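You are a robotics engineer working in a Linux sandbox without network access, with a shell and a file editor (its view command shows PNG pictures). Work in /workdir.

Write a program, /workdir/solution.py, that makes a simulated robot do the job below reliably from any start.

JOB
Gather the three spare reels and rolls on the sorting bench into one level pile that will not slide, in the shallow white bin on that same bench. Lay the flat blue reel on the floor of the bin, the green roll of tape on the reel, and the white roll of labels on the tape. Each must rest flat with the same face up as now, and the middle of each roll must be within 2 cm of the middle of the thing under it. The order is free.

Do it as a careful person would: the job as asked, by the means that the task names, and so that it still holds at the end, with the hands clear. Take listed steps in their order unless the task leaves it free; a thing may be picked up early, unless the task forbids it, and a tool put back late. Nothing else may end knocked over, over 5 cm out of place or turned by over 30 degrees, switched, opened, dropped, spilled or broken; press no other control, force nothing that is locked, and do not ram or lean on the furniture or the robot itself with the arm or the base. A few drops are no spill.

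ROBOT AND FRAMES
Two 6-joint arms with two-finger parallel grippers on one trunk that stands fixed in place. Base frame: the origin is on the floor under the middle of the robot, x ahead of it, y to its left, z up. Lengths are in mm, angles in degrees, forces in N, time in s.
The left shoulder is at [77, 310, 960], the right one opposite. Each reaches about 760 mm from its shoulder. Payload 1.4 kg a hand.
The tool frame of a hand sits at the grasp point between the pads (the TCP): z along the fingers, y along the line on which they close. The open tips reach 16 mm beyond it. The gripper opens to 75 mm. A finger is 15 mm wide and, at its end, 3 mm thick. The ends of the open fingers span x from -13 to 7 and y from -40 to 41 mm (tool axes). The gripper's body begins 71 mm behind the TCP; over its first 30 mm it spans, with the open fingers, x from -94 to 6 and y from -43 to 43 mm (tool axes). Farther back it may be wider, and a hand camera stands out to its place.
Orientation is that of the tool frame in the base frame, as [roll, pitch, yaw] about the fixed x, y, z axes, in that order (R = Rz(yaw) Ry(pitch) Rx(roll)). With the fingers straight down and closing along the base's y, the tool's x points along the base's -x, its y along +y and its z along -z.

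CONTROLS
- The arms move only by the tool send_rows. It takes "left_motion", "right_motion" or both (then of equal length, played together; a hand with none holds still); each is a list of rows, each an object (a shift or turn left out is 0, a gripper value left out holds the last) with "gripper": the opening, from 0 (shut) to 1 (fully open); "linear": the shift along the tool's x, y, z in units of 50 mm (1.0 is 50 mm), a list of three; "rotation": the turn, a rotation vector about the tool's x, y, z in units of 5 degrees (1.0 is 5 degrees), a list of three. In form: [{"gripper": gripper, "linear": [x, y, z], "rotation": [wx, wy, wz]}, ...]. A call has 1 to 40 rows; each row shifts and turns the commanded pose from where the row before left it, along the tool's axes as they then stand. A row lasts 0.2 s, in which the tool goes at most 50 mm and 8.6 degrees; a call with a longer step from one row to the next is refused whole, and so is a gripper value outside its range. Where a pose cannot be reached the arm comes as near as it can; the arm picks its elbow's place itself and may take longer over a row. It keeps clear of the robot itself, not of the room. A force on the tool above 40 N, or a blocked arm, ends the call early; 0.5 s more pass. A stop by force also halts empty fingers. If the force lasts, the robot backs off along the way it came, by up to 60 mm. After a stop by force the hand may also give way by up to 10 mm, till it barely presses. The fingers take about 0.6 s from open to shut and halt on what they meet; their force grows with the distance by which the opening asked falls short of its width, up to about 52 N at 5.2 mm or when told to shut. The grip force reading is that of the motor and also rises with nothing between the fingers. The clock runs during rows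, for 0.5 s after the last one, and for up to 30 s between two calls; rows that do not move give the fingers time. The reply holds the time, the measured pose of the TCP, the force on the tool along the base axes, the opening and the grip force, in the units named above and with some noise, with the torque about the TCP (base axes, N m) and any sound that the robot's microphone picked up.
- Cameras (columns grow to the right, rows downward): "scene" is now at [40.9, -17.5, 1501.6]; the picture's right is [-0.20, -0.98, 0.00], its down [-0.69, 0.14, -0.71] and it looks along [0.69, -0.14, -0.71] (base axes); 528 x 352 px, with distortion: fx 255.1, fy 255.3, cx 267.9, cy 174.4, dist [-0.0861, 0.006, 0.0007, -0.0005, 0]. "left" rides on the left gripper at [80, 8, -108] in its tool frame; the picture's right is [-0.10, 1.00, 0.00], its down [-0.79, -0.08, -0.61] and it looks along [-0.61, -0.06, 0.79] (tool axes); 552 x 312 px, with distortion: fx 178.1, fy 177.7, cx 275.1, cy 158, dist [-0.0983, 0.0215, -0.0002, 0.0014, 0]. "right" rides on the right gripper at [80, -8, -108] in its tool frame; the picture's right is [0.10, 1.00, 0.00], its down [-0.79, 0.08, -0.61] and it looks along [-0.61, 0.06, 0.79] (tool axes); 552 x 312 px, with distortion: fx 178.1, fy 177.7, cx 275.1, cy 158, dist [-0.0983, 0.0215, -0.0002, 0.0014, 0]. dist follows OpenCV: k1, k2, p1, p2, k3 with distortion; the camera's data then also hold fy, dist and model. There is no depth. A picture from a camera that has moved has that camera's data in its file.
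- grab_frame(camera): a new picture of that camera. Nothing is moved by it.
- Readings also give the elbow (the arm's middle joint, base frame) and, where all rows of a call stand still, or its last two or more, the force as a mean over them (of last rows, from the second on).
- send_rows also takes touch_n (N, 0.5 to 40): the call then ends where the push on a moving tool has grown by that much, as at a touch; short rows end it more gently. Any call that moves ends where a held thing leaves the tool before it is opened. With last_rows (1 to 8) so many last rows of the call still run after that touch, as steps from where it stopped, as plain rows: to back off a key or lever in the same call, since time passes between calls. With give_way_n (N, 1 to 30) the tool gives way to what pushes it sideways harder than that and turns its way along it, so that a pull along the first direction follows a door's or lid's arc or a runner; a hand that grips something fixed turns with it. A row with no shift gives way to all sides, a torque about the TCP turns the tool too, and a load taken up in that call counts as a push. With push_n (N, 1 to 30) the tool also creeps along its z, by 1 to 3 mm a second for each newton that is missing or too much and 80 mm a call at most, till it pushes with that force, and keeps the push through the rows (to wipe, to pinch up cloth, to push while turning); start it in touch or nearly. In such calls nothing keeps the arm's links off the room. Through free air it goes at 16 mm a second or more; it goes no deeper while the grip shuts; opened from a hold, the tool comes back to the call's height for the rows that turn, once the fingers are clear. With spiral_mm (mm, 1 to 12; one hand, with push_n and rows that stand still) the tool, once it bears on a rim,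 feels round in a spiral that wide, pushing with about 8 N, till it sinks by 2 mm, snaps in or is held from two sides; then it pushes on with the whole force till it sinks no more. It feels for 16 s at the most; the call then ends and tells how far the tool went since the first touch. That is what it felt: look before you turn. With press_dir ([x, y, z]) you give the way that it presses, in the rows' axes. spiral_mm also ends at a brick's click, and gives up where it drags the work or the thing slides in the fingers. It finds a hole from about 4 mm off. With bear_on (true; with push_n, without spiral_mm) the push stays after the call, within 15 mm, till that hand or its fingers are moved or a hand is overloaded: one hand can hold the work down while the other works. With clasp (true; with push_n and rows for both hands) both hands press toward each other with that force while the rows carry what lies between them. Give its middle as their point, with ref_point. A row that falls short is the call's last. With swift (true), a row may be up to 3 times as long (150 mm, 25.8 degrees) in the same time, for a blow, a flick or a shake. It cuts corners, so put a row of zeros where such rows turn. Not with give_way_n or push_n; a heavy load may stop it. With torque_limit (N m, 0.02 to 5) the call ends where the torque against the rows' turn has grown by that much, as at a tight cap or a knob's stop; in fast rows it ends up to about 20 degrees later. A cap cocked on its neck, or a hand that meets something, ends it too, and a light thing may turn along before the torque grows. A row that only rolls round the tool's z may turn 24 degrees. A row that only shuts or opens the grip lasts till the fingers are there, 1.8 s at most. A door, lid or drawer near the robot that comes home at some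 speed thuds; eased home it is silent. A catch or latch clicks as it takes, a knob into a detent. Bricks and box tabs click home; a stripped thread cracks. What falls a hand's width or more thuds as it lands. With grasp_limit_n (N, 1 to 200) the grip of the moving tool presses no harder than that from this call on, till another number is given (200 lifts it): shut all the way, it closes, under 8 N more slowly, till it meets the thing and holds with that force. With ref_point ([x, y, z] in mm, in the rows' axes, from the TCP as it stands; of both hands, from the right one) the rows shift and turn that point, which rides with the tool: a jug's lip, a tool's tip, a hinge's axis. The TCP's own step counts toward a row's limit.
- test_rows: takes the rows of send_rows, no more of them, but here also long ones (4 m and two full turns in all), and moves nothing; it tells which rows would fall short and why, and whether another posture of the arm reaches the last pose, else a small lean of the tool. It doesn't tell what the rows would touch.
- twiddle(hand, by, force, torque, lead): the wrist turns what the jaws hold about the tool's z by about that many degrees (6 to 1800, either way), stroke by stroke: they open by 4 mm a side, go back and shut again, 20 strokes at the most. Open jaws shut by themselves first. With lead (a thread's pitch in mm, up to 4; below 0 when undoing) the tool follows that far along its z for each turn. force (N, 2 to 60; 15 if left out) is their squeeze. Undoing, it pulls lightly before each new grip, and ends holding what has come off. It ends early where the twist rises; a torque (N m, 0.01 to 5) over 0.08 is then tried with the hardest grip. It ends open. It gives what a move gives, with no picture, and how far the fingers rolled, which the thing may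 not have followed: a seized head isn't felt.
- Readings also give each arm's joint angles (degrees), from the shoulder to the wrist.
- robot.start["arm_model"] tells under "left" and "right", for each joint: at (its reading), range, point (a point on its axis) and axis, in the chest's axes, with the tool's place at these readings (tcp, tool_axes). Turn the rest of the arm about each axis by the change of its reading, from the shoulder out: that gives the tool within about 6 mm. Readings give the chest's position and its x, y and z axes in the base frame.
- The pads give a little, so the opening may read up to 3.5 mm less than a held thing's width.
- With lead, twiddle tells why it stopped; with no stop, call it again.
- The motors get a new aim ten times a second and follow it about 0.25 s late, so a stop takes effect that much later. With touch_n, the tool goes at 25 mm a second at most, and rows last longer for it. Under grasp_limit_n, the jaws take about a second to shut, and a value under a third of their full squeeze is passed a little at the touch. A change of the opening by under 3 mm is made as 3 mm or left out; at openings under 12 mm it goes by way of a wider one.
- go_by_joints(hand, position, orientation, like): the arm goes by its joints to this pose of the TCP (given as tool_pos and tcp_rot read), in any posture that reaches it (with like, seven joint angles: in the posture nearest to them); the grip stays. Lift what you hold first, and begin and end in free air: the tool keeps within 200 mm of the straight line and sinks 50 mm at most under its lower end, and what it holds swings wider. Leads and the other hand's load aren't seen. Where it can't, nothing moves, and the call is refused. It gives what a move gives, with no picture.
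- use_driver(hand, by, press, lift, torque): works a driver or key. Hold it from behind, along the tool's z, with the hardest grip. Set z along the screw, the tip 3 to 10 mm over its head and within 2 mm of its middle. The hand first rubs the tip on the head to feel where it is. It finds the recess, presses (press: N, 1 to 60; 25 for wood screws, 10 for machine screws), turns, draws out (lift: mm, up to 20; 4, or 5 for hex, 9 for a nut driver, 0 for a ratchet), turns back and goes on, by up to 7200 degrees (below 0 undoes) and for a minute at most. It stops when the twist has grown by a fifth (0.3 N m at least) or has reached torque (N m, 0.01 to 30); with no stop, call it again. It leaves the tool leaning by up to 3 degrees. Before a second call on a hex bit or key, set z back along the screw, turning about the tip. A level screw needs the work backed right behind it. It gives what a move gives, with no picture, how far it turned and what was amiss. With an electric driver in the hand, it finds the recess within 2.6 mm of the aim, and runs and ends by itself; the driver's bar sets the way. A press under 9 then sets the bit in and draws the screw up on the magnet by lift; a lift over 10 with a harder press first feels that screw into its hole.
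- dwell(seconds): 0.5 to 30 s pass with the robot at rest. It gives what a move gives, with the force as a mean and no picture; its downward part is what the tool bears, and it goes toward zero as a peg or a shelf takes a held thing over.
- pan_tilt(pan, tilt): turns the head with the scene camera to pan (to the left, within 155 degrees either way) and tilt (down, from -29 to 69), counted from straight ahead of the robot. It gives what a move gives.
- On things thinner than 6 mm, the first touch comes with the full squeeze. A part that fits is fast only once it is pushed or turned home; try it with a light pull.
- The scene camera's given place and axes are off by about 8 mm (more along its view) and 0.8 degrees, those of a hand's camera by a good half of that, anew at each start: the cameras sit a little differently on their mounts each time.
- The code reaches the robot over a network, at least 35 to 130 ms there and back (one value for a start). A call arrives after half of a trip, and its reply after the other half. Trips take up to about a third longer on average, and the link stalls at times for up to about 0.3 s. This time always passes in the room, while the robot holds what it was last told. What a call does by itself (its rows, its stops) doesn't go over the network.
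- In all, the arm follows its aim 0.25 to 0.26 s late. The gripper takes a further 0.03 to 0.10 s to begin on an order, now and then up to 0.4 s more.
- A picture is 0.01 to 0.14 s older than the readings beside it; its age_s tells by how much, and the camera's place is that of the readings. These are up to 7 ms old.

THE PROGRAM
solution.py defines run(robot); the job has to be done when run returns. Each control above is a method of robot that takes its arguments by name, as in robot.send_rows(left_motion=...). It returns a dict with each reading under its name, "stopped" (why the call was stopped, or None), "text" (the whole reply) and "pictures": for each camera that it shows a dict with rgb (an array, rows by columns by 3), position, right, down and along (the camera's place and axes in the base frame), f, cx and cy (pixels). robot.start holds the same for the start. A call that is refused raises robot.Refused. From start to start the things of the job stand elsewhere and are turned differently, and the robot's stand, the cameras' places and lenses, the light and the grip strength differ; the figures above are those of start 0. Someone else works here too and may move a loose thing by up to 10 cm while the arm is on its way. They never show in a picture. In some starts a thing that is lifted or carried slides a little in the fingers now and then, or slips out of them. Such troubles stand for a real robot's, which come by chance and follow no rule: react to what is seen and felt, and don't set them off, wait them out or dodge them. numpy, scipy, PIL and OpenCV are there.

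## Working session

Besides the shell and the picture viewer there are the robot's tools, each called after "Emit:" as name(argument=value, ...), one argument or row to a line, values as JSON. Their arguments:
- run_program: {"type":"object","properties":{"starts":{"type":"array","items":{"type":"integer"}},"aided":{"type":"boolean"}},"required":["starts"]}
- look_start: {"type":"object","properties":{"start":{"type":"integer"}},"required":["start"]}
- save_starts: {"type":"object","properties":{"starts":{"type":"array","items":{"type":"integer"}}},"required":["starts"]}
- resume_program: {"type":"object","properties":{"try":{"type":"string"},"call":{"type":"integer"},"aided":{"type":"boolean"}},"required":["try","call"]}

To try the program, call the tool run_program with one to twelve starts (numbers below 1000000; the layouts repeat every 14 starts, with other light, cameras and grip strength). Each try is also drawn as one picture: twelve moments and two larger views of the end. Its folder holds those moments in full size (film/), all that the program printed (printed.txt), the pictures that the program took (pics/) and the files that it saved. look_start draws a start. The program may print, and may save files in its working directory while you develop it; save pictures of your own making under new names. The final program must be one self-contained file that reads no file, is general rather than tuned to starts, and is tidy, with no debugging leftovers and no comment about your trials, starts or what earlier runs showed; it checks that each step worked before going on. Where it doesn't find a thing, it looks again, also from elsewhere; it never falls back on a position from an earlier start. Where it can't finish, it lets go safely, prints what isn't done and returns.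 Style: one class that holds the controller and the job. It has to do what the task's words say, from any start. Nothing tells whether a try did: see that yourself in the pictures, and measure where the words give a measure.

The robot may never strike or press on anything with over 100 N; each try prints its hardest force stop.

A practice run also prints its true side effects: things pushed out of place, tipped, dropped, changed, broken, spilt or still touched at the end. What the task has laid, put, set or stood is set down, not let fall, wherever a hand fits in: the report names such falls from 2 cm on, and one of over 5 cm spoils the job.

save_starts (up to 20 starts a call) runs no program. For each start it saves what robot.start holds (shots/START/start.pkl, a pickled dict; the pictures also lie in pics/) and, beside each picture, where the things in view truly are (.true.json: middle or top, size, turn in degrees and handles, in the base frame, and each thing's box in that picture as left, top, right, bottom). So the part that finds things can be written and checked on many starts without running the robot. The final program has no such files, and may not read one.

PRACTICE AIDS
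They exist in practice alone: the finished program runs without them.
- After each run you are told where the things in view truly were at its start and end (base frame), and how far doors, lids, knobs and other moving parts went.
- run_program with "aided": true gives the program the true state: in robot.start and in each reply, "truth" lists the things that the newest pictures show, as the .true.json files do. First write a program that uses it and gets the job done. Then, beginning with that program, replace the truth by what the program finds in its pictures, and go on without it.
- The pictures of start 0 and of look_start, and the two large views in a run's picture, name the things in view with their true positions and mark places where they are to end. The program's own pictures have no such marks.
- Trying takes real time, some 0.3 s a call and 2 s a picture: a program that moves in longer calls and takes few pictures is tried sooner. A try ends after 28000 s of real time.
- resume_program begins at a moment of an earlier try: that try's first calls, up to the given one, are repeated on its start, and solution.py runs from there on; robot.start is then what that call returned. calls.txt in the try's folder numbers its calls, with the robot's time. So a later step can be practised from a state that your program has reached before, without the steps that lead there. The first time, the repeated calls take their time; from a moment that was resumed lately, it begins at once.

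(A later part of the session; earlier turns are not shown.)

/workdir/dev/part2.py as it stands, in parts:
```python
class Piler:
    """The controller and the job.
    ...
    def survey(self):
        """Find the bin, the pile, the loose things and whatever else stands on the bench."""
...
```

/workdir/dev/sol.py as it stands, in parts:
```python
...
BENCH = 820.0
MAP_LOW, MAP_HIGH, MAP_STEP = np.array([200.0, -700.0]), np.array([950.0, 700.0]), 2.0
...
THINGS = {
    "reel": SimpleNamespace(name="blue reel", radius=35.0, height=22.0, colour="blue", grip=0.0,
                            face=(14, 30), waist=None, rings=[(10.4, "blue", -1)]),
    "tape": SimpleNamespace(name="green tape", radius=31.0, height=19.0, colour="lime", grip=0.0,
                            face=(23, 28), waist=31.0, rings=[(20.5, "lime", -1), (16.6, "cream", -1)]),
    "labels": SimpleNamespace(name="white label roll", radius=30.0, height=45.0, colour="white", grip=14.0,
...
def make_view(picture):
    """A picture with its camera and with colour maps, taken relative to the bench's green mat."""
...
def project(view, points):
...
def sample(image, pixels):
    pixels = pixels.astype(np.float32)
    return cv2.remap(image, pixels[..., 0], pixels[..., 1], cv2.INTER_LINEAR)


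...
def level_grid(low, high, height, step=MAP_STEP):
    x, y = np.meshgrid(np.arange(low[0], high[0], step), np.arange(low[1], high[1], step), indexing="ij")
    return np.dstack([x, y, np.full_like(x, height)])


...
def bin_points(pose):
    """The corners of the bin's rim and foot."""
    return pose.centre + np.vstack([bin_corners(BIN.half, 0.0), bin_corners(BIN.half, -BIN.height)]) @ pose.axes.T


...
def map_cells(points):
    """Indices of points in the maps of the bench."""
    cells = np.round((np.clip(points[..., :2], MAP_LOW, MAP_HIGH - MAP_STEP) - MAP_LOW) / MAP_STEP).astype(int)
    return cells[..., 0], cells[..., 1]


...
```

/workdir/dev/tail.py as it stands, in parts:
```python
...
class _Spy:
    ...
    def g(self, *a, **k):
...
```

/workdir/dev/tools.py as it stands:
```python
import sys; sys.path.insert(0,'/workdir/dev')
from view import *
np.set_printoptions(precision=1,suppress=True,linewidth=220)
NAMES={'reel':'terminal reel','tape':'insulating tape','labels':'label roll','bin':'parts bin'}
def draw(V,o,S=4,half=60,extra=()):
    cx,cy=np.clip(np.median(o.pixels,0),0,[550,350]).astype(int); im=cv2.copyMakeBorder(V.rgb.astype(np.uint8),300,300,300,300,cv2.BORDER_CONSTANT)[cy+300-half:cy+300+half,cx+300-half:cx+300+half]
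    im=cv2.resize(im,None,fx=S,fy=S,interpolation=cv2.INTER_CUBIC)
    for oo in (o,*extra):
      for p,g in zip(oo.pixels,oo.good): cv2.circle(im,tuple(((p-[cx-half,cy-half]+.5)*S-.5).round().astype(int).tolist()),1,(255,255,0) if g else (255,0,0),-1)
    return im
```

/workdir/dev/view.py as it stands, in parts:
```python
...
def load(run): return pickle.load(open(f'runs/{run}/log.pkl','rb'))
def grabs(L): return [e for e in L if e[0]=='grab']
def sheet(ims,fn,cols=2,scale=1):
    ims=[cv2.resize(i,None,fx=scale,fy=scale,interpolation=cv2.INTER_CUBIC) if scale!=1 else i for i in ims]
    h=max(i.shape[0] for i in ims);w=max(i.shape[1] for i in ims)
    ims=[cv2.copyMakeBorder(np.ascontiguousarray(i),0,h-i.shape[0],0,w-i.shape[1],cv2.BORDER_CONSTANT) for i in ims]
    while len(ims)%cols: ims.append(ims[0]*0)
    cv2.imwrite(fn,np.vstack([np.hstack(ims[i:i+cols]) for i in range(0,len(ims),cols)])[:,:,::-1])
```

Emit:
run_program(
  starts=[1,2,4,6,7],
  aided=true,
)

```text
start 1: the program ran to its end; ended at 37 s after 30 calls; force stops 0; side effects: none; picture: runs/007_start1/film.png
truly, at the start (base frame, mm): terminal reel middle [739.0, 194.0, 831.0], turned 111.0 degrees; parts bin middle [510.0, -44.0, 845.0], turned 14.0 degrees; insulating tape middle [480.0, 179.0, 829.0], turned 87.0 degrees; label roll middle [637.0, -314.0, 842.0], turned -129.0 degrees; pinion motor middle [492.0, 493.0, 841.0], turned 64.0 degrees; pinion motor middle [488.0, 446.0, 841.0], turned 158.0 degrees; pinion motor middle [492.0, 402.0, 841.0], turned 57.0 degrees; pinion motor middle [493.0, 354.0, 841.0], turned 27.0 degrees; pinion motor middle [539.0, 490.0, 841.0], turned -58.0 degrees; pinion motor middle [538.0, 446.0, 841.0], turned 46.0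 degrees; pinion motor middle [488.0, 309.0, 841.0], turned 166.0 degrees; pinion motor middle [536.0, 401.0, 841.0], turned 131.0 degrees; pinion motor middle [537.0, 355.0, 841.0], turned 96.0 degrees; parts tray middle [560.0, 400.0, 828.0], turned -90.0 degrees; pinion motor middle [582.0, 491.0, 841.0], turned -145.0 degrees; pinion motor middle [583.0, 448.0, 841.0], turned 117.0 degrees
truly, at the end (base frame, mm): terminal reel middle [739.0, 194.0, 831.0], turned 111.0 degrees; parts bin middle [510.0, -44.0, 845.0], turned 14.0 degrees; insulating tape middle [480.0, 179.0, 829.0], turned 87.0 degrees; label roll middle [637.0, -314.0, 842.0], turned -129.0 degrees; pinion motor middle [492.0, 493.0, 841.0], turned 64.0 degrees; pinion motor middle [488.0, 446.0, 841.0], turned 158.0 degrees; pinion motor middle [492.0, 402.0, 841.0], turned 57.0 degrees
Looking again: the blue reel cannot be reached.
Looking again: the blue reel cannot be reached.
Looking again: the blue reel cannot be reached.
Looking again: the blue reel cannot be reached.
Looking again: the blue reel cannot be reached.
Looking again: the blue reel cannot be reached.
Looking again: the blue reel cannot be reached.
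Looking again: the blue reel cannot be reached.
Looking again: the blue reel cannot be reached.
Looking again: the blue reel cannot be reached.
Looking again: the blue reel cannot be reached.
Looking again: the blue reel cannot be reached.
Looking again: the blue reel cannot be reached.
Looking again: the blue reel cannot be reached.
Not piled in the white bin: blue reel, green tape, white label roll.
time 37.0 pics 14 calls 30

start 2: the program ran to its end; ended at 335 s after 221 calls; force stops 0; side effects: none; picture: runs/007_start2/film.png
truly, at the start (base frame, mm): terminal reel middle [591.0, 182.0, 831.0], turned 53.0 degrees; parts bin middle [542.0, -112.0, 845.0], turned 174.0 degrees; insulating tape middle [366.0, 207.0, 829.0], turned -92.0 degrees; label roll middle [632.0, -273.0, 842.0], turned -91.0 degrees; pinion motor middle [488.0, 309.0, 841.0], turned 166.0 degrees; pinion motor middle [493.0, 354.0, 841.0], turned 27.0 degrees; pinion motor middle [539.0, 308.0, 841.0], turned 27.0 degrees; pinion motor middle [492.0, 402.0, 841.0], turned 57.0 degrees; pinion motor middle [537.0, 355.0, 841.0], turned 96.0 degrees; pinion motor middle [582.0, 307.0, 841.0], turned -103.0 degrees; pinion motor middle [536.0, 401.0, 841.0], turned 131.0 degrees; pinion motor middle [488.0, 446.0, 841.0], turned 158.0 degrees; pinion motor middle [583.0, 353.0, 841.0], turned -122.0 degrees; parts tray middle [560.0, 400.0, 828.0], turned -90.0 degrees; pinion motor middle [538.0, 446.0, 841.0], turned 46.0 degrees; pinion motor middle [584.0, 401.0, 841.0], turned 80.0 degrees
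truly, at the end (base frame, mm): terminal reel middle [591.0, 182.0, 831.0], turned 53.0 degrees; parts bin middle [542.0, -112.0, 845.0], turned 174.0 degrees; insulating tape middle [366.0, 207.0, 829.0], turned -92.0 degrees; label roll middle [632.0, -273.0, 842.0], turned -91.0 degrees; pinion motor middle [492.0, 493.0, 841.0], turned 64.0 degrees; pinion motor middle [488.0, 446.0, 841.0], turned 158.0 degrees; pinion motor middle [492.0, 402.0, 841.0], turned 57.0 degrees; pinion motor middle [539.0, 490.0, 841.0], turned -58.0 degrees; pinion motor middle [493.0, 354.0, 841.0], turned 27.0 degrees; pinion motor middle [538.0, 446.0, 841.0], turned 46.0 degrees
Looking again: the blue reel has moved.
Looking again: the blue reel has moved.
Looking again: the blue reel has moved.
Looking again: the blue reel has moved.
Looking again: the blue reel has moved.
Looking again: the blue reel has moved.
Looking again: the blue reel has moved.
Looking again: the blue reel has moved.
Looking again: the blue reel has moved.
Looking again: the blue reel has moved.
Looking again: the blue reel has moved.
Looking again: the blue reel has moved.
Looking again: the blue reel has moved.
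Looking again: the blue reel has moved.
Not piled in the white bin: blue reel, green tape, white label roll.
time 334.8 pics 78 calls 221

start 4: the program ran to its end; ended at 180 s after 136 calls; force stops 0; side effects: none; picture: runs/007_start4/film.png
truly, at the start (base frame, mm): terminal reel middle [566.0, 121.0, 831.0], turned -88.0 degrees; parts bin middle [465.0, -99.0, 845.0], turned 177.0 degrees; insulating tape middle [446.0, 260.0, 829.0], turned 75.0 degrees; label roll middle [467.0, -287.0, 842.0], turned -46.0 degrees; pinion motor middle [538.0, 359.0, 841.0], turned 166.0 degrees; pinion motor middle [543.0, 404.0, 841.0], turned 27.0 degrees; pinion motor middle [589.0, 358.0, 841.0], turned 27.0 degrees; pinion motor middle [542.0, 452.0, 841.0], turned 57.0 degrees; pinion motor middle [587.0, 405.0, 841.0], turned 96.0 degrees; pinion motor middle [632.0, 357.0, 841.0], turned -103.0 degrees; pinion motor middle [538.0, 496.0, 841.0], turned 158.0 degrees; pinion motor middle [586.0, 451.0, 841.0], turned 131.0 degrees
truly, at the end (base frame, mm): terminal reel middle [495.0, -105.0, 835.0], turned -144.0 degrees; parts bin middle [465.0, -99.0, 845.0], turned 177.0 degrees; insulating tape middle [499.0, -110.0, 855.0], turned 67.0 degrees; label roll middle [500.0, -108.0, 887.0], turned -10.0 degrees; pinion motor middle [542.0, 543.0, 841.0], turned 64.0 degrees; pinion motor middle [538.0, 496.0, 841.0], turned 158.0 degrees
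The pile is in the white bin.
time 179.6 pics 31 calls 136

start 6: the program ran to its end; ended at 115 s after 94 calls; force stops 0; side effects: none; picture: runs/007_start6/film.png
truly, at the start (base frame, mm): terminal reel middle [554.0, 192.0, 831.0], turned -55.0 degrees; parts bin middle [512.0, -42.0, 845.0], turned 86.0 degrees; insulating tape middle [439.0, 234.0, 829.0], turned 50.0 degrees; label roll middle [501.0, -193.0, 842.0], turned -85.0 degrees; pinion motor middle [538.0, 459.0, 841.0], turned 166.0 degrees; pinion motor middle [543.0, 504.0, 841.0], turned 27.0 degrees; pinion motor middle [589.0, 458.0, 841.0], turned 27.0 degrees; pinion motor middle [587.0, 505.0, 841.0], turned 96.0 degrees; pinion motor middle [632.0, 457.0, 841.0], turned -103.0 degrees; pinion motor middle [542.0, 552.0, 841.0], turned 57.0 degrees
truly, at the end (base frame, mm): terminal reel middle [510.0, -42.0, 835.0], turned -51.0 degrees; parts bin middle [512.0, -42.0, 845.0], turned 86.0 degrees; insulating tape middle [514.0, -45.0, 855.0], turned 53.0 degrees; label roll middle [501.0, -193.0, 842.0], turned -85.0 degrees; pinion motor middle [538.0, 596.0, 841.0], turned 158.0 degrees; pinion motor middle [542.0, 552.0, 841.0], turned 57.0 degrees; pinion motor middle [543.0, 504.0, 841.0], turned 27.0 degrees
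Looking again: the white label roll cannot be reached.
Looking again: the blue reel is not to be seen.
Looking again: the blue reel is not to be seen.
Looking again: the blue reel is not to be seen.
Looking again: the blue reel is not to be seen.
Looking again: the blue reel is not to be seen.
Looking again: the blue reel is not to be seen.
Looking again: the blue reel is not to be seen.
Looking again: the blue reel is not to be seen.
Looking again: the blue reel is not to be seen.
Looking again: the blue reel is not to be seen.
Looking again: the blue reel is not to be seen.
Not piled in the white bin: blue reel, green tape, white label roll.
time 114.7 pics 28 calls 94

start 7: the program ran to its end; ended at 163 s after 133 calls; force stops 0; side effects: none; picture: runs/007_start7/film.png
truly, at the start (base frame, mm): terminal reel middle [637.0, 141.0, 831.0], turned -173.0 degrees; parts bin middle [522.0, -117.0, 845.0], turned 170.0 degrees; insulating tape middle [406.0, 42.0, 829.0], turned 91.0 degrees; label roll middle [450.0, -262.0, 842.0], turned 101.0 degrees; pinion motor middle [542.0, 452.0, 841.0], turned 57.0 degrees; pinion motor middle [538.0, 496.0, 841.0], turned 158.0 degrees; pinion motor middle [543.0, 404.0, 841.0], turned 27.0 degrees; pinion motor middle [538.0, 359.0, 841.0], turned 166.0 degrees; pinion motor middle [542.0, 543.0, 841.0], turned 64.0 degrees; pinion motor middle [586.0, 451.0, 841.0], turned 131.0 degrees; pinion motor middle [587.0, 405.0, 841.0], turned 96.0 degrees; pinion motor middle [588.0, 496.0, 841.0], turned 46.0 degrees; pinion motor middle [589.0, 358.0, 841.0], turned 27.0 degrees; pinion motor middle [589.0, 540.0, 841.0], turned -58.0 degrees; parts tray middle [610.0, 450.0, 828.0],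 turned -90.0 degrees; pinion motor middle [634.0, 451.0, 841.0], turned 80.0 degrees
truly, at the end (base frame, mm): terminal reel middle [553.0, -119.0, 835.0], turned 127.0 degrees; parts bin middle [522.0, -117.0, 845.0], turned 170.0 degrees; insulating tape middle [553.0, -119.0, 855.0], turned 51.0 degrees; label roll middle [554.0, -120.0, 887.0], turned 115.0 degrees; pinion motor middle [542.0, 543.0, 841.0], turned 64.0 degrees; pinion motor middle [538.0, 496.0, 841.0], turned 158.0 degrees; pinion motor middle [542.0, 452.0, 841.0], turned 57.0 degrees
The pile is in the white bin.
time 163.4 pics 31 calls 133
```

```bash
cd /workdir && head -30 runs/007_start1/trace.txt | cut -c1-200; echo; head -60 runs/007_start2/trace.txt | cut -c1-200
```

```text
recover
  park left
    rise left 1010.0
    #1 t3.4 l 14 rows -> [ 153.1  553.3 1039. ] F [-0.1  0.4  1.3] gap 74.9 0.1 
  park right
    rise right 1010.0
    #2 t9.9 r 30 rows -> [ 152.2 -553.4 1039.1] F [ 2.6 -0.6  1.5] gap 74.9 0.1 
survey
  park left
  park right
  #4 PIC 1 scene reel[739. 194. 831.] t0 tape[480. 179. 829.] t0 labels[ 637. -314.  842.] t0 bin[510. -44. 845.] t0
  fit bin q1.00 [508.  -34.9 871.3] moved [-2.  -0.9  1.3] n [-0. -0.] doubt [1.2 0.4 1.7 0.3]
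  fit reel q0.54 [746.5 203.1 841.9] moved [ 4.5  1.1 -0.1] n [0.1 0. ] doubt [1.4 0.7 1.  0.5]
  fit reel q0.54 [746.7 203.1 841.8] moved [ 0.2  0.  -0.1] n [0.2 0. ] doubt [1.4 0.7 1.  0.5]
  fit tape q0.49 [483.8 188.5 839.1] moved [3.8 2.5 0.1] n [-0. -0.] doubt [1.  0.7 1.  0.5]
  fit tape q0.48 [483.7 188.5 839.2] moved [-0.1  0.   0.1] n [-0. -0.] doubt [1.  0.7 1.  0.5]
  fit labels q1.00 [ 629.7 -301.8  864.8] moved [-2.3  2.2 -0.2] n [ 0. -0.] doubt [1.1 0.7 1.  0.5]
  fit labels q1.00 [ 629.8 -301.9  864.7] moved [ 0.1 -0.1 -0.2] n [ 0.  -0.1] doubt [1.1 0.7 1.  0.5]
  fit labels q0.51 [734.9 -72.6 865. ] moved [ 0.9 -0.6  0. ] n [ 0. -0.] doubt [1.6 0.9 1.  0.5]
  fit labels q0.48 [734.8 -72.8 865. ] moved [-0.  -0.1 -0. ] n [ 0. -0.] doubt [1.6 0.9 1.  0.5]
carry reel
  approach reel
    plan reel
      !! RuntimeError('the blue reel cannot be reached')
    !! RuntimeError('the blue reel cannot be reached')
  !! RuntimeError('the blue reel cannot be reached')
PRINT Looking again: the blue reel cannot be reached.
recover
  park left
  park right

recover
  park left
    rise left 1010.0
    #1 t5.4 l 24 rows -> [ 153.5  553.9 1039.4] F [1.8 1.5 1.7] gap 75.1 0.1 
  park right
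    rise right 1010.0
    #2 t11.8 r 29 rows -> [ 152.4 -553.6 1039.4] F [ 1.8 -1.7  2.7] gap 75.1 0.1 
survey
  park left
  park right
  #4 PIC 1 scene reel[591. 182. 831.] t0 tape[366. 207. 829.] t0 labels[ 632. -273.  842.] t0 bin[ 542. -112.  845.] t0
  fit bin q1.00 [ 540.4 -118.6  877.4] moved [-9.6  3.4  7.4] n [-0.2  0.1] doubt [1.4 0.5 1.7 0.3]
  fit reel q0.56 [603.8 177.6 842. ] moved [ 5.8 -2.4 -0. ] n [0. 0.] doubt [1.1 0.6 1.  0.5]
  fit reel q0.56 [603.9 177.6 841.9] moved [ 0.1  0.  -0. ] n [0.1 0.1] doubt [1.1 0.6 1.  0.5]
  fit tape q0.79 [373.8 205.4 839.2] moved [ 3.8 -0.6  0.2] n [-0.1 -0. ] doubt [0.7 0.5 1.  0.5]
  fit tape q0.79 [373.8 205.4 839.3] moved [-0.1 -0.1  0.1] n [-0.2 -0.1] doubt [0.7 0.5 1.  0.5]
  fit labels q0.99 [ 636. -285.  865.] moved [ 0.  1. -0.] n [ 0. -0.] doubt [1.1 0.6 1.  0.5]
  fit labels q0.99 [ 636. -285.  865.] moved [ 0.  0. -0.] n [ 0. -0.] doubt [1.1 0.6 1.  0.5]
carry reel
  approach reel
    plan reel
      => {cost=13.8 hand=left tilt=25 take=-12.7 put=-30.1 top=[440.  80. 842.] last=False}
    park right
    look_from_above left reel [603.9 177.6 842. ] -12.7 25
      travel left [574.5 184.2 932. ] R(h-13 t25.0 r0.0)
        rise left 1039.2
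        #5 t19.6 l 23 rows -> [574.  182.5 936.3] F [ 2.2 -0.7  1.2] gap 75.1 0.1 
      #6 PIC 2 left reel[591. 182. 831.] t0 tape[366. 207. 829.] t0 labels[ 632. -273.  842.] t0 bin[ 542. -112.  845.] t0
      fit 75.1 q0.94 [-3.8 -3.3 -5.7] moved [ 0.2  0.7 -1.7] n [ 0. -0.] doubt [0.2 0.1 0.7 0. ]
      sight left view reel [603.9 177.6 842. ] 45.0
        fit reel q0.92 [595.3 178.  842.1] moved [ 6.5 -2.6  0.1] n [-0.9  1.3] doubt [0.5 0.3 0.7 0.8]
        fit reel q0.92 [595.3 178.1 842.1] moved [-0.  0.  0.] n [-0.9  1.3] doubt [0.5 0.3 0.7 0.8]
        fit reel q0.92 [595.3 178.1 842.1] moved [-8.5  0.4  0.1] n [-0.9  1.2] doubt [0.5 0.3 0.7 0.8]
        => [593.8 180.2 841.7]
      => [593.8 180.2 841.7]
    plan reel
      => {cost=13.2 hand=left tilt=20 take=-12.6 put=-30.4 top=[440.  80. 842.] last=False}
    => ({cost=13.2 hand=left tilt=20 take=-12.6 put=-30.4 top=[440.  80. 842.] last=False}, [593.8 180.2 841.7])
  pick reel {cost=13.2 hand=left tilt=20 take=-12.6 put=-30.4 top=[440.  80. 842.] last=False} [593.8 180.2 841.7]
    travel left [568.3 185.9 886.7] R(h-13 t20.0 r0.0)
      rise left 936.3
      #7 t21.5 l 4 rows -> [567.6 184.9 890.4] F [-0.4 -1.   1.4] gap 75.1 0.0 
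    #8 PIC 3 left reel[591. 182. 831.] t0 tape[366. 207. 829.] t0 labels[ 632. -273.  842.] t0 bin[ 542. -112.  845.] t0
    sight left view reel [593.8 180.2 841.7] 25.0
      fit reel q0.87 [593.8 181.8 842. ] moved [ 7.1 -1.4  0.3] n [0.5 0.3] doubt [0.5 0.2 0.6 0.7]
      fit reel q0.87 [593.9 181.8 842. ] moved [ 0.  0. -0.] n [0.5 0.3] doubt [0.5 0.2 0.6 0.7]
      fit reel q0.87 [593.9 181.8 842. ] moved [0.1 1.6 0.2] n [0.5 0.3] doubt [0.5 0.2 0.6 0.7]
      => [594.3 182.1 842.2]
    settle left [568.8 187.8 867.1] R(h-13 t20.0 r0.0) (6, 2.5, 8)
      #9 t22.9 l 3 rows -> [569.2 188.8 868.6] F [ 0.1 -0.1  0.9] gap 75.1 0.0 
    track left reel [594.3 182.1 842.2]
      #10 PIC 4 left reel[591. 182. 831.] t0 tape[366. 207. 829.] t0 labels[ 632. -273.  842.] t0 bin[ 542. -112.  845.] t0
      fit reel q0.74 [593.7 181.9 842. ] moved [-0.5 -0.2 -0.2] n [-0.4  0.5] doubt [0.6 0.2 0.5 0.6]
      => [593.5 182.1 841.7]
    settle left [568.1 187.8 841.7] R(h-13 t20.0 r0.0) (5, 1.0, 3)
      #11 t24.3 l 3 rows -> [567.1 188.1 839.3] F [-0.6 -0.9  1.7] gap 75.1 0.0 
    track left reel [593.5 182.1 841.7]
      #12 PIC 5 left reel[591. 182. 831.] t0 tape[366. 207. 829.] t0 labels[ 632. -273.  842.] t0 bin[ 542. -112.  845.] t0
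      fit reel q0.46 [591.7 181.9 842.4] moved [-1.9 -0.2  0.6] n [-0.8 -0.6] doubt [1.1 0.5 0.6 0.5]
      !! RuntimeError('the blue reel has moved')
```

View /workdir/runs/007_start6/film.png

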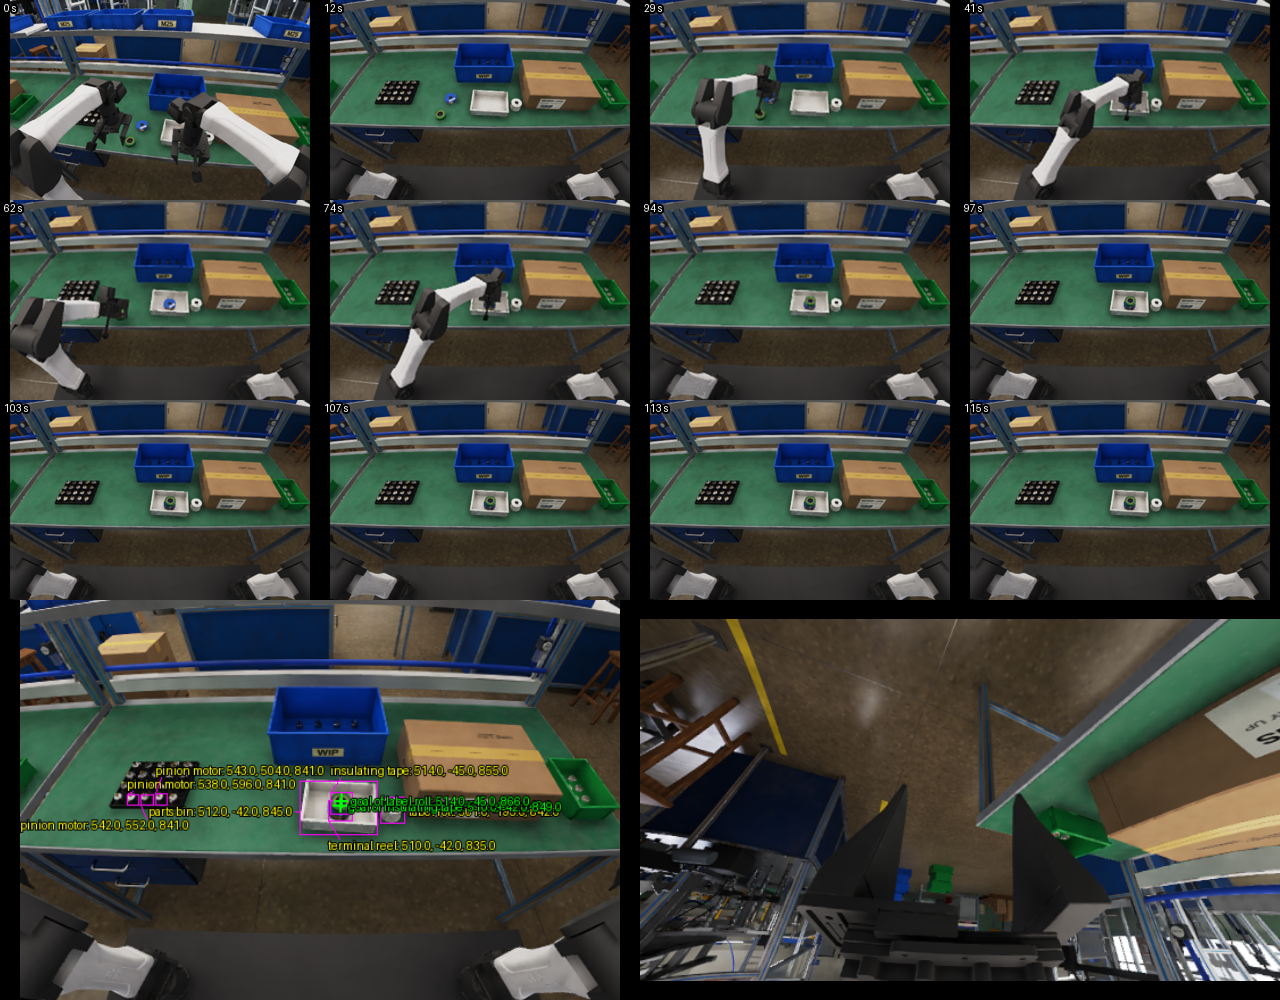

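```bash
cd /workdir && cat dev/show.py; grep -n -B6 -A12 "sight_bin" runs/007_start4/trace.txt | cut -c1-200 | head -40;  grep -n -B6 -A6 "sight_bin" runs/007_start7/trace.txt | cut -c1-200 | head -40
```

```text
"""show.py run pic[,pic..] [scale] : pictures with their best fits"""
from tools import *
import sys
T=[]
for spec in sys.argv[1:]:
    run,ids=spec.split(':'); L=load(run)
    for i in map(int,ids.split(',')):
        g=[e for e in grabs(L) if e[5]==i][0]; im=g[2]['pictures'][g[1]]['rgb']; S=2
        im=cv2.resize(im,None,fx=S,fy=S,interpolation=cv2.INTER_CUBIC)
        F=[e for e in L if e[0]=='fit' and e[1]==i]; best={}
        for e in F:
            k=str(e[2])
            if k not in best or e[3].quality>=best[k].quality: best[k]=e[3]
        for k,o in best.items():
            for p,ok in zip(o.pixels,o.good): cv2.circle(im,tuple(((p+.5)*S-.5).round().astype(int).tolist()),1,(255,255,0) if ok else (255,0,0),-1)
        im=np.ascontiguousarray(im[:480,190:910] if g[1]!='scene' else im[100:580,170:890])
        cv2.putText(im,f'{run} {i} '+' '.join('%s %.2f'%(k,o.quality) for k,o in best.items()),(4,470),0,.5,(255,255,255),1)
        T.append(im)
sheet(T,'/tmp/h.png',2 if len(T)<=4 else 3)
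172-      #54 t71.7 r 6 rows -> [441.2  65.5 903.9] F [-1.5 -1.1 -1.5] gap 68.9 25.0 
173-      #55 t72.7 r 2 rows -> [442.7  67.6 921.6] F [ 3.2  0.8 -0.4] gap 68.9 25.3 
174-    #56 t75.3 r 10 rows -> [466.9 -92.4 921.7] F [4.1 1.8 0.2] gap 68.9 25.0 
175-  #57 PIC 16 right reel[469. -87. 914.] t3 tape[446. 260. 829.] t0 labels[ 467. -287.  842.] t0 bin[465. -99. 845.] t0
176-  measure_load view
177-    fit reel q0.79 [472.5 -91.4 920.3] moved [-1.1  1.4  0.8] n [-2.2 -1.4] doubt [0.6 0.2 0.4 0.7]
178:  sight_bin right view
179-    fit bin q0.62 [ 494.  -106.2  867. ] moved [-0.2  0.1 -3. ] n [ 0.8 -0. ] doubt [15.   1.3  0.4  1.5]
180-    => [ 494.  -106.2  820. ]
181-  set_down [ 494.  -106.2  842. ] -4.0
182-    #58 t76.6 r 3 rows -> [ 488.6 -107.3  931.3] F [-5.2 -0.9 -2. ] gap 68.9 25.2 
183-    settle right [ 488.4 -107.1  859.6] R(h-4 t23.0 r-0.7) (3.5, 3.5, 7)
184-      #59 t78.4 r 6 rows -> [ 490.1 -108.1  861.6] F [0.4 0.  0.6] gap 68.9 24.6 
185-    #60 t79.4 r 2 rows -> [ 490.2 -108.1  857.3] F [-0.6  0.7  0.8] gap 68.9 24.9 
186-    #61 t80.5 r 2 rows -> [ 489.3 -108.2  851.8] F [0.6 0.1 1.8] gap 68.9 24.8 
187-    #62 t81.5 r 2 rows -> [ 490.1 -108.2  846.8] F [-0.1  1.4  1. ] gap 68.9 24.8 
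188-    #63 t82.5 r 2 rows -> [ 490.7 -107.4  843.4] F [1.4 0.5 2.3] gap 68.9 24.8 
189-    #64 t83.5 r 2 rows -> [ 492.4 -107.2  843.1] F [1.9 1.9 3.9] gap 68.9 24.7 
190-    #65 t84.5 r 2 rows -> [ 492.5 -107.4  843.2] F [0.3 0.1 3.1] gap 68.9 25.0 
178-      #59 t78.2 r 5 rows -> [465.1 108.4 897.2] F [-7.1 -6.8 -3.3] gap 68.6 24.7 
179-      #60 t79.5 r 3 rows -> [467.1 112.1 918.5] F [7.1 7.2 1.1] gap 68.6 24.9 
180-    #61 t82.5 r 12 rows -> [ 511.5 -105.8  916.1] F [ 4.6  2.  -1. ] gap 68.6 25.3 
181-  #62 PIC 16 right reel[ 517. -112.  898.] t0 tape[406.  42. 829.] t0 labels[ 450. -262.  842.] t0 bin[ 522. -117.  845.] t0
182-  measure_load view
183-    fit reel q0.74 [ 518.5 -106.4  916.7] moved [ 2.7 -0.1 -0.5] n [-0.9 -1.9] doubt [0.7 0.2 0.4 0.7]
184:  sight_bin right view
185-    fit bin q0.56 [ 549.9 -114.8  877.4] moved [1.6 1.3 7.4] n [ 1.6 -0.4] doubt [14.8  2.9  0.6  1.5]
186-    => [ 549.9 -114.8  830.4]
187-  set_down [ 549.9 -114.8  852.4] -7.2
188-    #63 t84.0 r 3 rows -> [ 542.2 -112.8  926.4] F [-6.3 -2.9 -2.2] gap 68.6 25.2 
189-    settle right [ 542.9 -114.1  867.8] R(h-7 t28.9 r-1.0) (3.5, 3.5, 7)
190-      #64 t85.6 r 5 rows -> [ 545.2 -113.1  873. ] F [-0.4  0.   0.8] gap 68.6 24.9 
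```

```bash
cd /workdir/dev && python3 show.py 007_start2:4,5 007_start4:16 007_start7:16
```

```text
Traceback (most recent call last):
  File "/workdir/dev/show.py", line 6, in <module>
    run,ids=spec.split(':'); L=load(run)
                               ~~~~^^^^^
  File "/workdir/dev/view.py", line 2, in load
    def load(run): return pickle.load(open(f'runs/{run}/log.pkl','rb'))
                                      ~~~~^^^^^^^^^^^^^^^^^^^^^^^^^^^^
FileNotFoundError: [Errno 2] No such file or directory: 'runs/007_start2/log.pkl'
```

View /tmp/h.png

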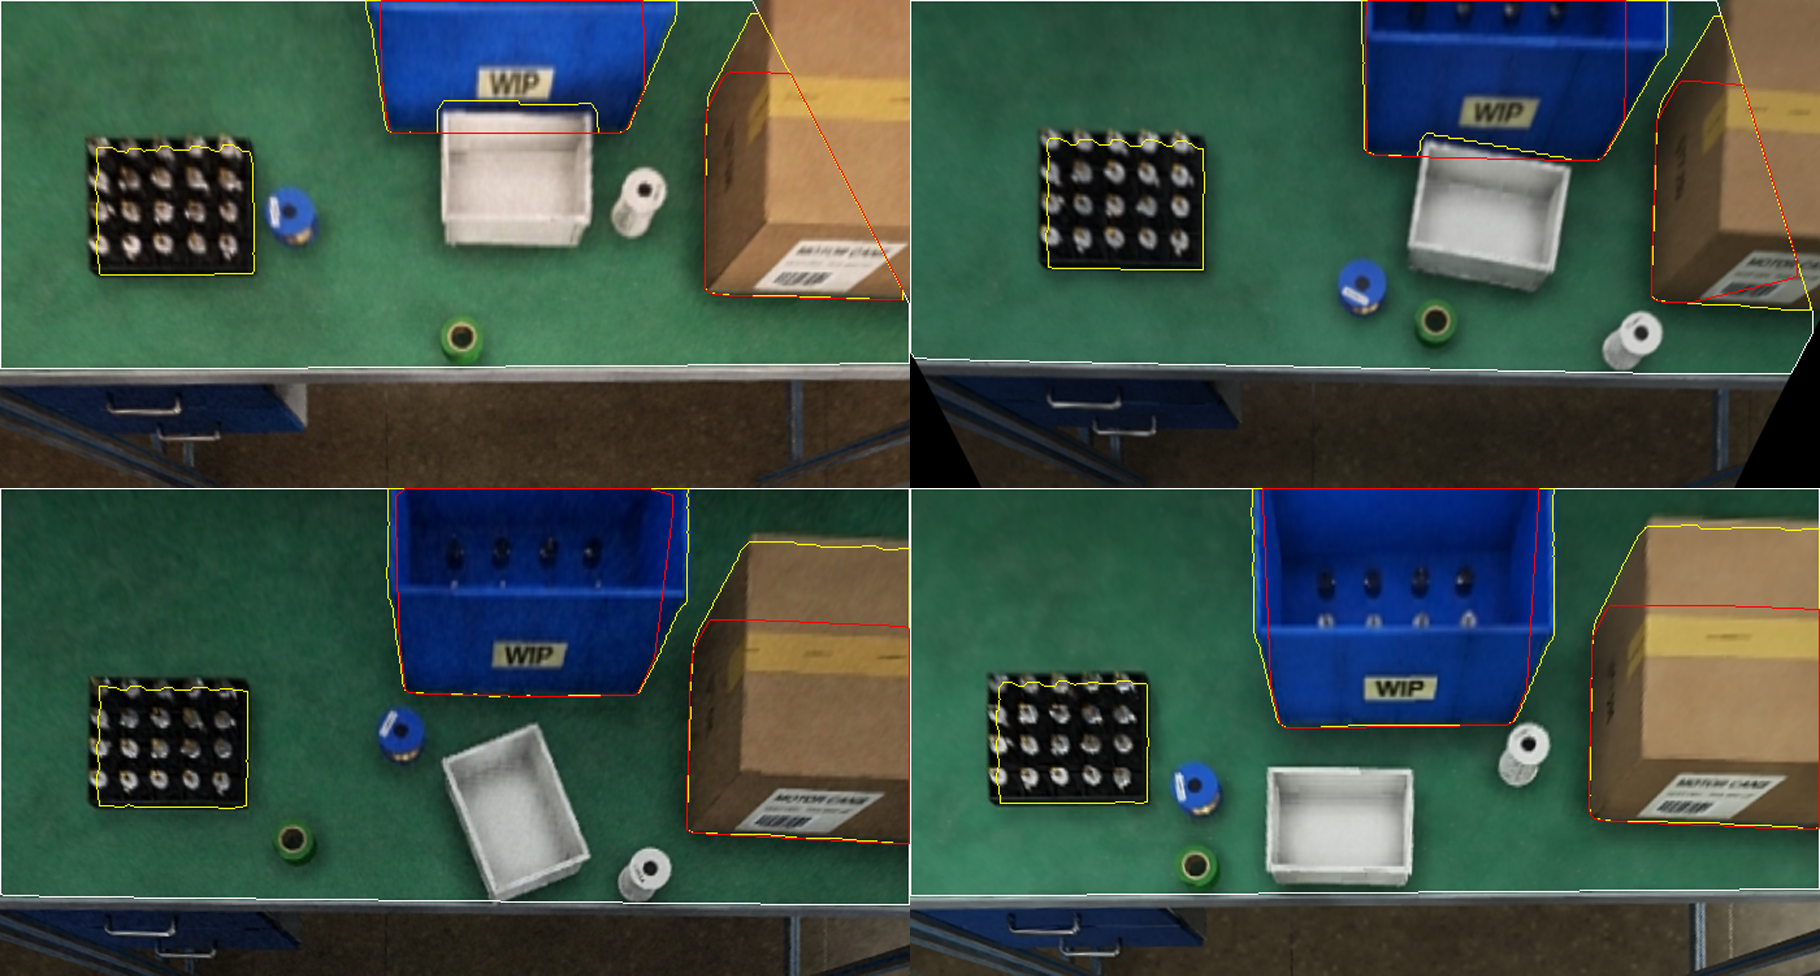

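```bash
cd /workdir && python3 dev/show.py 007_start2:4,5 007_start4:16 007_start7:16
```

```text
(no output)
```

View /tmp/h.png

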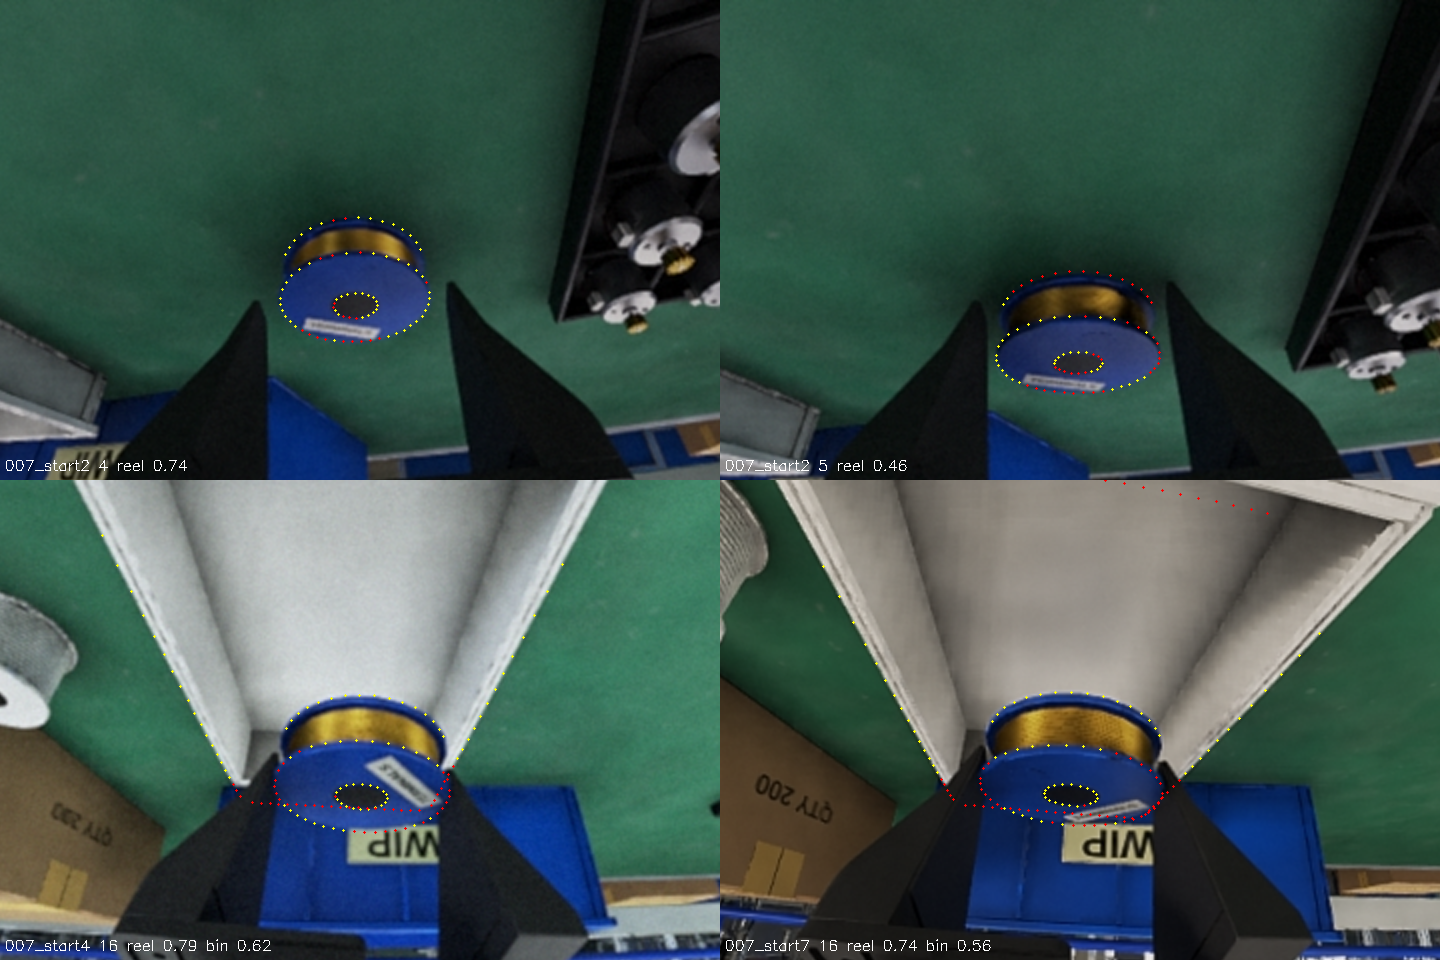

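```bash
cd /workdir && cat dev/t8.py dev/view.py dev/tools.py | head -90; grep -n -A14 "^survey" runs/007_start6/trace.txt | cut -c1-200 | head -50
```

```text
from tools import *; from sol import *
import time,json,glob
class R: pass
for run in ('004_start0','004_start3','004_start5','004_start10'):
    L=load(run); g=grabs(L)[0]; r=R(); r.start=g[3]; p=Piler(r); p.park=lambda h:None; p.head_view=lambda pan:make_view(g[2]['pictures']['scene'])
    t=time.time(); p.survey(); print(run,'survey %.1f'%(time.time()-t))
    for kind in ORDER:
        t=time.time(); pl=p.plan(kind); print('  ',kind,p.tops[kind],{k:(np.round(v,1) if not isinstance(v,(str,bool)) else v) for k,v in vars(pl).items()},'%.1f'%(time.time()-t))
        if not pl.last:
            p.tops[kind]=pl.top; pl=p.plan(kind); print('     ',{k:(np.round(v,1) if not isinstance(v,(str,bool)) else v) for k,v in vars(pl).items()})
        p.tops[kind]=pl.top; p.pile.append(kind)
import pickle,numpy as np,cv2
def load(run): return pickle.load(open(f'runs/{run}/log.pkl','rb'))
def grabs(L): return [e for e in L if e[0]=='grab']
def sheet(ims,fn,cols=2,scale=1):
    ims=[cv2.resize(i,None,fx=scale,fy=scale,interpolation=cv2.INTER_CUBIC) if scale!=1 else i for i in ims]
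    h=max(i.shape[0] for i in ims);w=max(i.shape[1] for i in ims)
    ims=[cv2.copyMakeBorder(np.ascontiguousarray(i),0,h-i.shape[0],0,w-i.shape[1],cv2.BORDER_CONSTANT) for i in ims]
    while len(ims)%cols: ims.append(ims[0]*0)
    cv2.imwrite(fn,np.vstack([np.hstack(ims[i:i+cols]) for i in range(0,len(ims),cols)])[:,:,::-1])
import sys; sys.path.insert(0,'/workdir/dev')
from view import *
np.set_printoptions(precision=1,suppress=True,linewidth=220)
NAMES={'reel':'terminal reel','tape':'insulating tape','labels':'label roll','bin':'parts bin'}
def draw(V,o,S=4,half=60,extra=()):
    cx,cy=np.clip(np.median(o.pixels,0),0,[550,350]).astype(int); im=cv2.copyMakeBorder(V.rgb.astype(np.uint8),300,300,300,300,cv2.BORDER_CONSTANT)[cy+300-half:cy+300+half,cx+300-half:cx+300+half]
    im=cv2.resize(im,None,fx=S,fy=S,interpolation=cv2.INTER_CUBIC)
    for oo in (o,*extra):
      for p,g in zip(oo.pixels,oo.good): cv2.circle(im,tuple(((p-[cx-half,cy-half]+.5)*S-.5).round().astype(int).tolist()),1,(255,255,0) if g else (255,0,0),-1)
    return im
8:survey
9-  park left
10-  park right
11-  #4 PIC 1 scene reel[554. 192. 831.] t0 tape[439. 234. 829.] t0 labels[ 501. -193.  842.] t0 bin[512. -42. 845.] t0
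12-  fit bin q1.00 [515.5 -40.6 866.5] moved [ 1.5 -2.6 -3.5] n [ 0. -0.] doubt [1.3 0.4 1.6 0.3]
13-  fit reel q0.62 [555.2 189.1 841.9] moved [-2.8 -2.9 -0.1] n [ 0. -0.] doubt [1.1 0.7 1.  0.5]
14-  fit reel q0.62 [555.3 189.1 841.8] moved [ 0.1  0.  -0.1] n [ 0.1 -0. ] doubt [1.1 0.7 1.  0.5]
15-  fit tape q0.58 [442.6 232.1 839.1] moved [4.6 2.1 0.1] n [-0. -0.] doubt [0.9 0.7 1.  0.5]
16-  fit tape q0.59 [442.6 232.2 839.1] moved [-0.  0.  0.] n [-0. -0.] doubt [0.9 0.7 1.  0.5]
17-  fit labels q1.00 [ 501.8 -189.5  864.8] moved [-0.2  0.5 -0.2] n [0. 0.] doubt [1.  0.6 1.  0.5]
18-  fit labels q1.00 [ 502.  -189.6  864.6] moved [ 0.1 -0.1 -0.2] n [-0.  0.] doubt [1.  0.6 1.  0.5]
19-carry reel
20-  approach reel
21-    plan reel
22-      => {cost=13.0 hand=left tilt=30 take=-12.6 put=-6.8 top=[515.5 -40.6 845. ] last=True}
--
224:survey
225-  park left
226-  park right
227-  #74 PIC 18 scene reel[510. -42. 835.] t0 tape[514. -45. 855.] t0 labels[ 501. -193.  842.] t0 bin[512. -42. 845.] t0
228-  fit bin q0.53 [511.5 -75.2 868.7] moved [ 1.5 -1.2 -1.3] n [0.1 0. ] doubt [1.7 1.2 2.3 0.3]
229-  fit tape q0.61 [537.6 -46.2 839.1] moved [ 3.6 -0.2  0.1] n [0. 0.] doubt [1.1 0.6 1.  0.5]
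230-  fit tape q0.60 [537.6 -46.1 839.1] moved [-0.   0.1  0. ] n [0. 0.] doubt [1.1 0.6 1.  0.5]
231-  fit labels q1.00 [ 501.9 -189.5  864.8] moved [-0.1  0.5 -0.2] n [-0. -0.] doubt [1.  0.6 1.  0.5]
232-  fit labels q1.00 [ 502.  -189.5  864.6] moved [ 0.1 -0.1 -0.2] n [-0. -0.] doubt [1.  0.6 1.  0.5]
233-  fit labels q0.41 [ 478.  -332.3  865. ] moved [-2.  -0.3  0. ] n [-0. -0.] doubt [1.3 1.1 1.  0.5]
234-PRINT Looking again: the blue reel is not to be seen.
235-recover
236-  park left
237-  park right
238:survey
239-  park left
240-  park right
241-  #76 PIC 19 scene reel[510. -42. 835.] t0 tape[514. -45. 855.] t0 labels[ 501. -193.  842.] t0 bin[512. -42. 845.] t0
242-  fit bin q0.53 [511.6 -76.1 868.6] moved [ 1.6 -2.1 -1.4] n [0.1 0. ] doubt [1.7 1.2 2.3 0.3]
243-  fit tape q0.57 [537.2 -46.2 839.1] moved [ 3.2 -0.2  0.1] n [0. 0.] doubt [1.1 0.6 1.  0.5]
244-  fit tape q0.54 [537.4 -46.2 839.1] moved [0.2 0.  0. ] n [0. 0.] doubt [1.1 0.6 1.  0.5]
245-  fit labels q1.00 [ 501.9 -189.5  864.8] moved [-0.1  0.5 -0.2] n [0. 0.] doubt [1.  0.6 1.  0.5]
246-  fit labels q1.00 [ 502.  -189.6  864.6] moved [ 0.1 -0.1 -0.2] n [-0.  0.] doubt [1.  0.6 1.  0.5]
247-PRINT Looking again: the blue reel is not to be seen.
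248-recover
249-  park left
250-  park right
251:survey
252-  park left
253-  park right
254-  #78 PIC 20 scene reel[510. -42. 835.] t0 tape[514. -45. 855.] t0 labels[ 501. -193.  842.] t0 bin[512. -42. 845.] t0
255-  fit bin q0.56 [511.8 -72.6 868.5] moved [ 1.8  1.4 -1.5] n [ 0.1 -0. ] doubt [1.8 1.3 2.3 0.3]
256-  fit tape q0.57 [537.8 -46.3 839. ] moved [ 3.8 -0.3  0. ] n [0. 0.] doubt [1.1 0.6 1.  0.5]
257-  fit tape q0.60 [537.7 -46.3 839.1] moved [-0.  0.  0.] n [0. 0.] doubt [1.1 0.6 1.  0.5]
```

```bash
cd /workdir && cat > dev/t11.py <<'E'
from tools import *; from sol import *
import sys,time
class R: pass
def surveyed(run,i=0):
    L=load(run); g=[e for e in grabs(L) if e[1]=='scene'][i]; r=R(); r.start=g[3]; p=Piler(r); p.park=lambda h:None; V=make_view(g[2]['pictures']['scene']); p.head_view=lambda pan:V
    p.survey(); return p,V
def topdown(p,V,z=0):
    G=level_grid(MAP_LOW,MAP_HIGH,BENCH+z); im=sample(V.rgb,project(V,G)).astype(np.uint8)
    for (d,h),c in zip(p.fixtures.solids,((255,0,0),(255,255,0))):
        cv2.drawContours(im,cv2.findContours((d==0).astype(np.uint8),cv2.RETR_LIST,1)[0],-1,c,1)
    for k,t in p.tops.items(): cv2.circle(im,tuple(int(v) for v in map_cells(t)[::-1]),int(THINGS[k].radius/2),(255,0,255),1)
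    cv2.polylines(im,[np.array(map_cells(bin_points(p.bin)[:4])[::-1]).T.astype(np.int32)],True,(0,255,255),1)
    return np.ascontiguousarray(im[::-1,::-1])
if __name__=='__main__':
    T=[]
    for run in sys.argv[1:]:
        p,V=surveyed(run); T.append(topdown(p,V)[40:340,100:650])
    sheet(T,'/tmp/h.png',2,1.7)
E
python3 dev/t11.py 007_start6 007_start1 007_start2 007_start7
```

```text
(no output)
```

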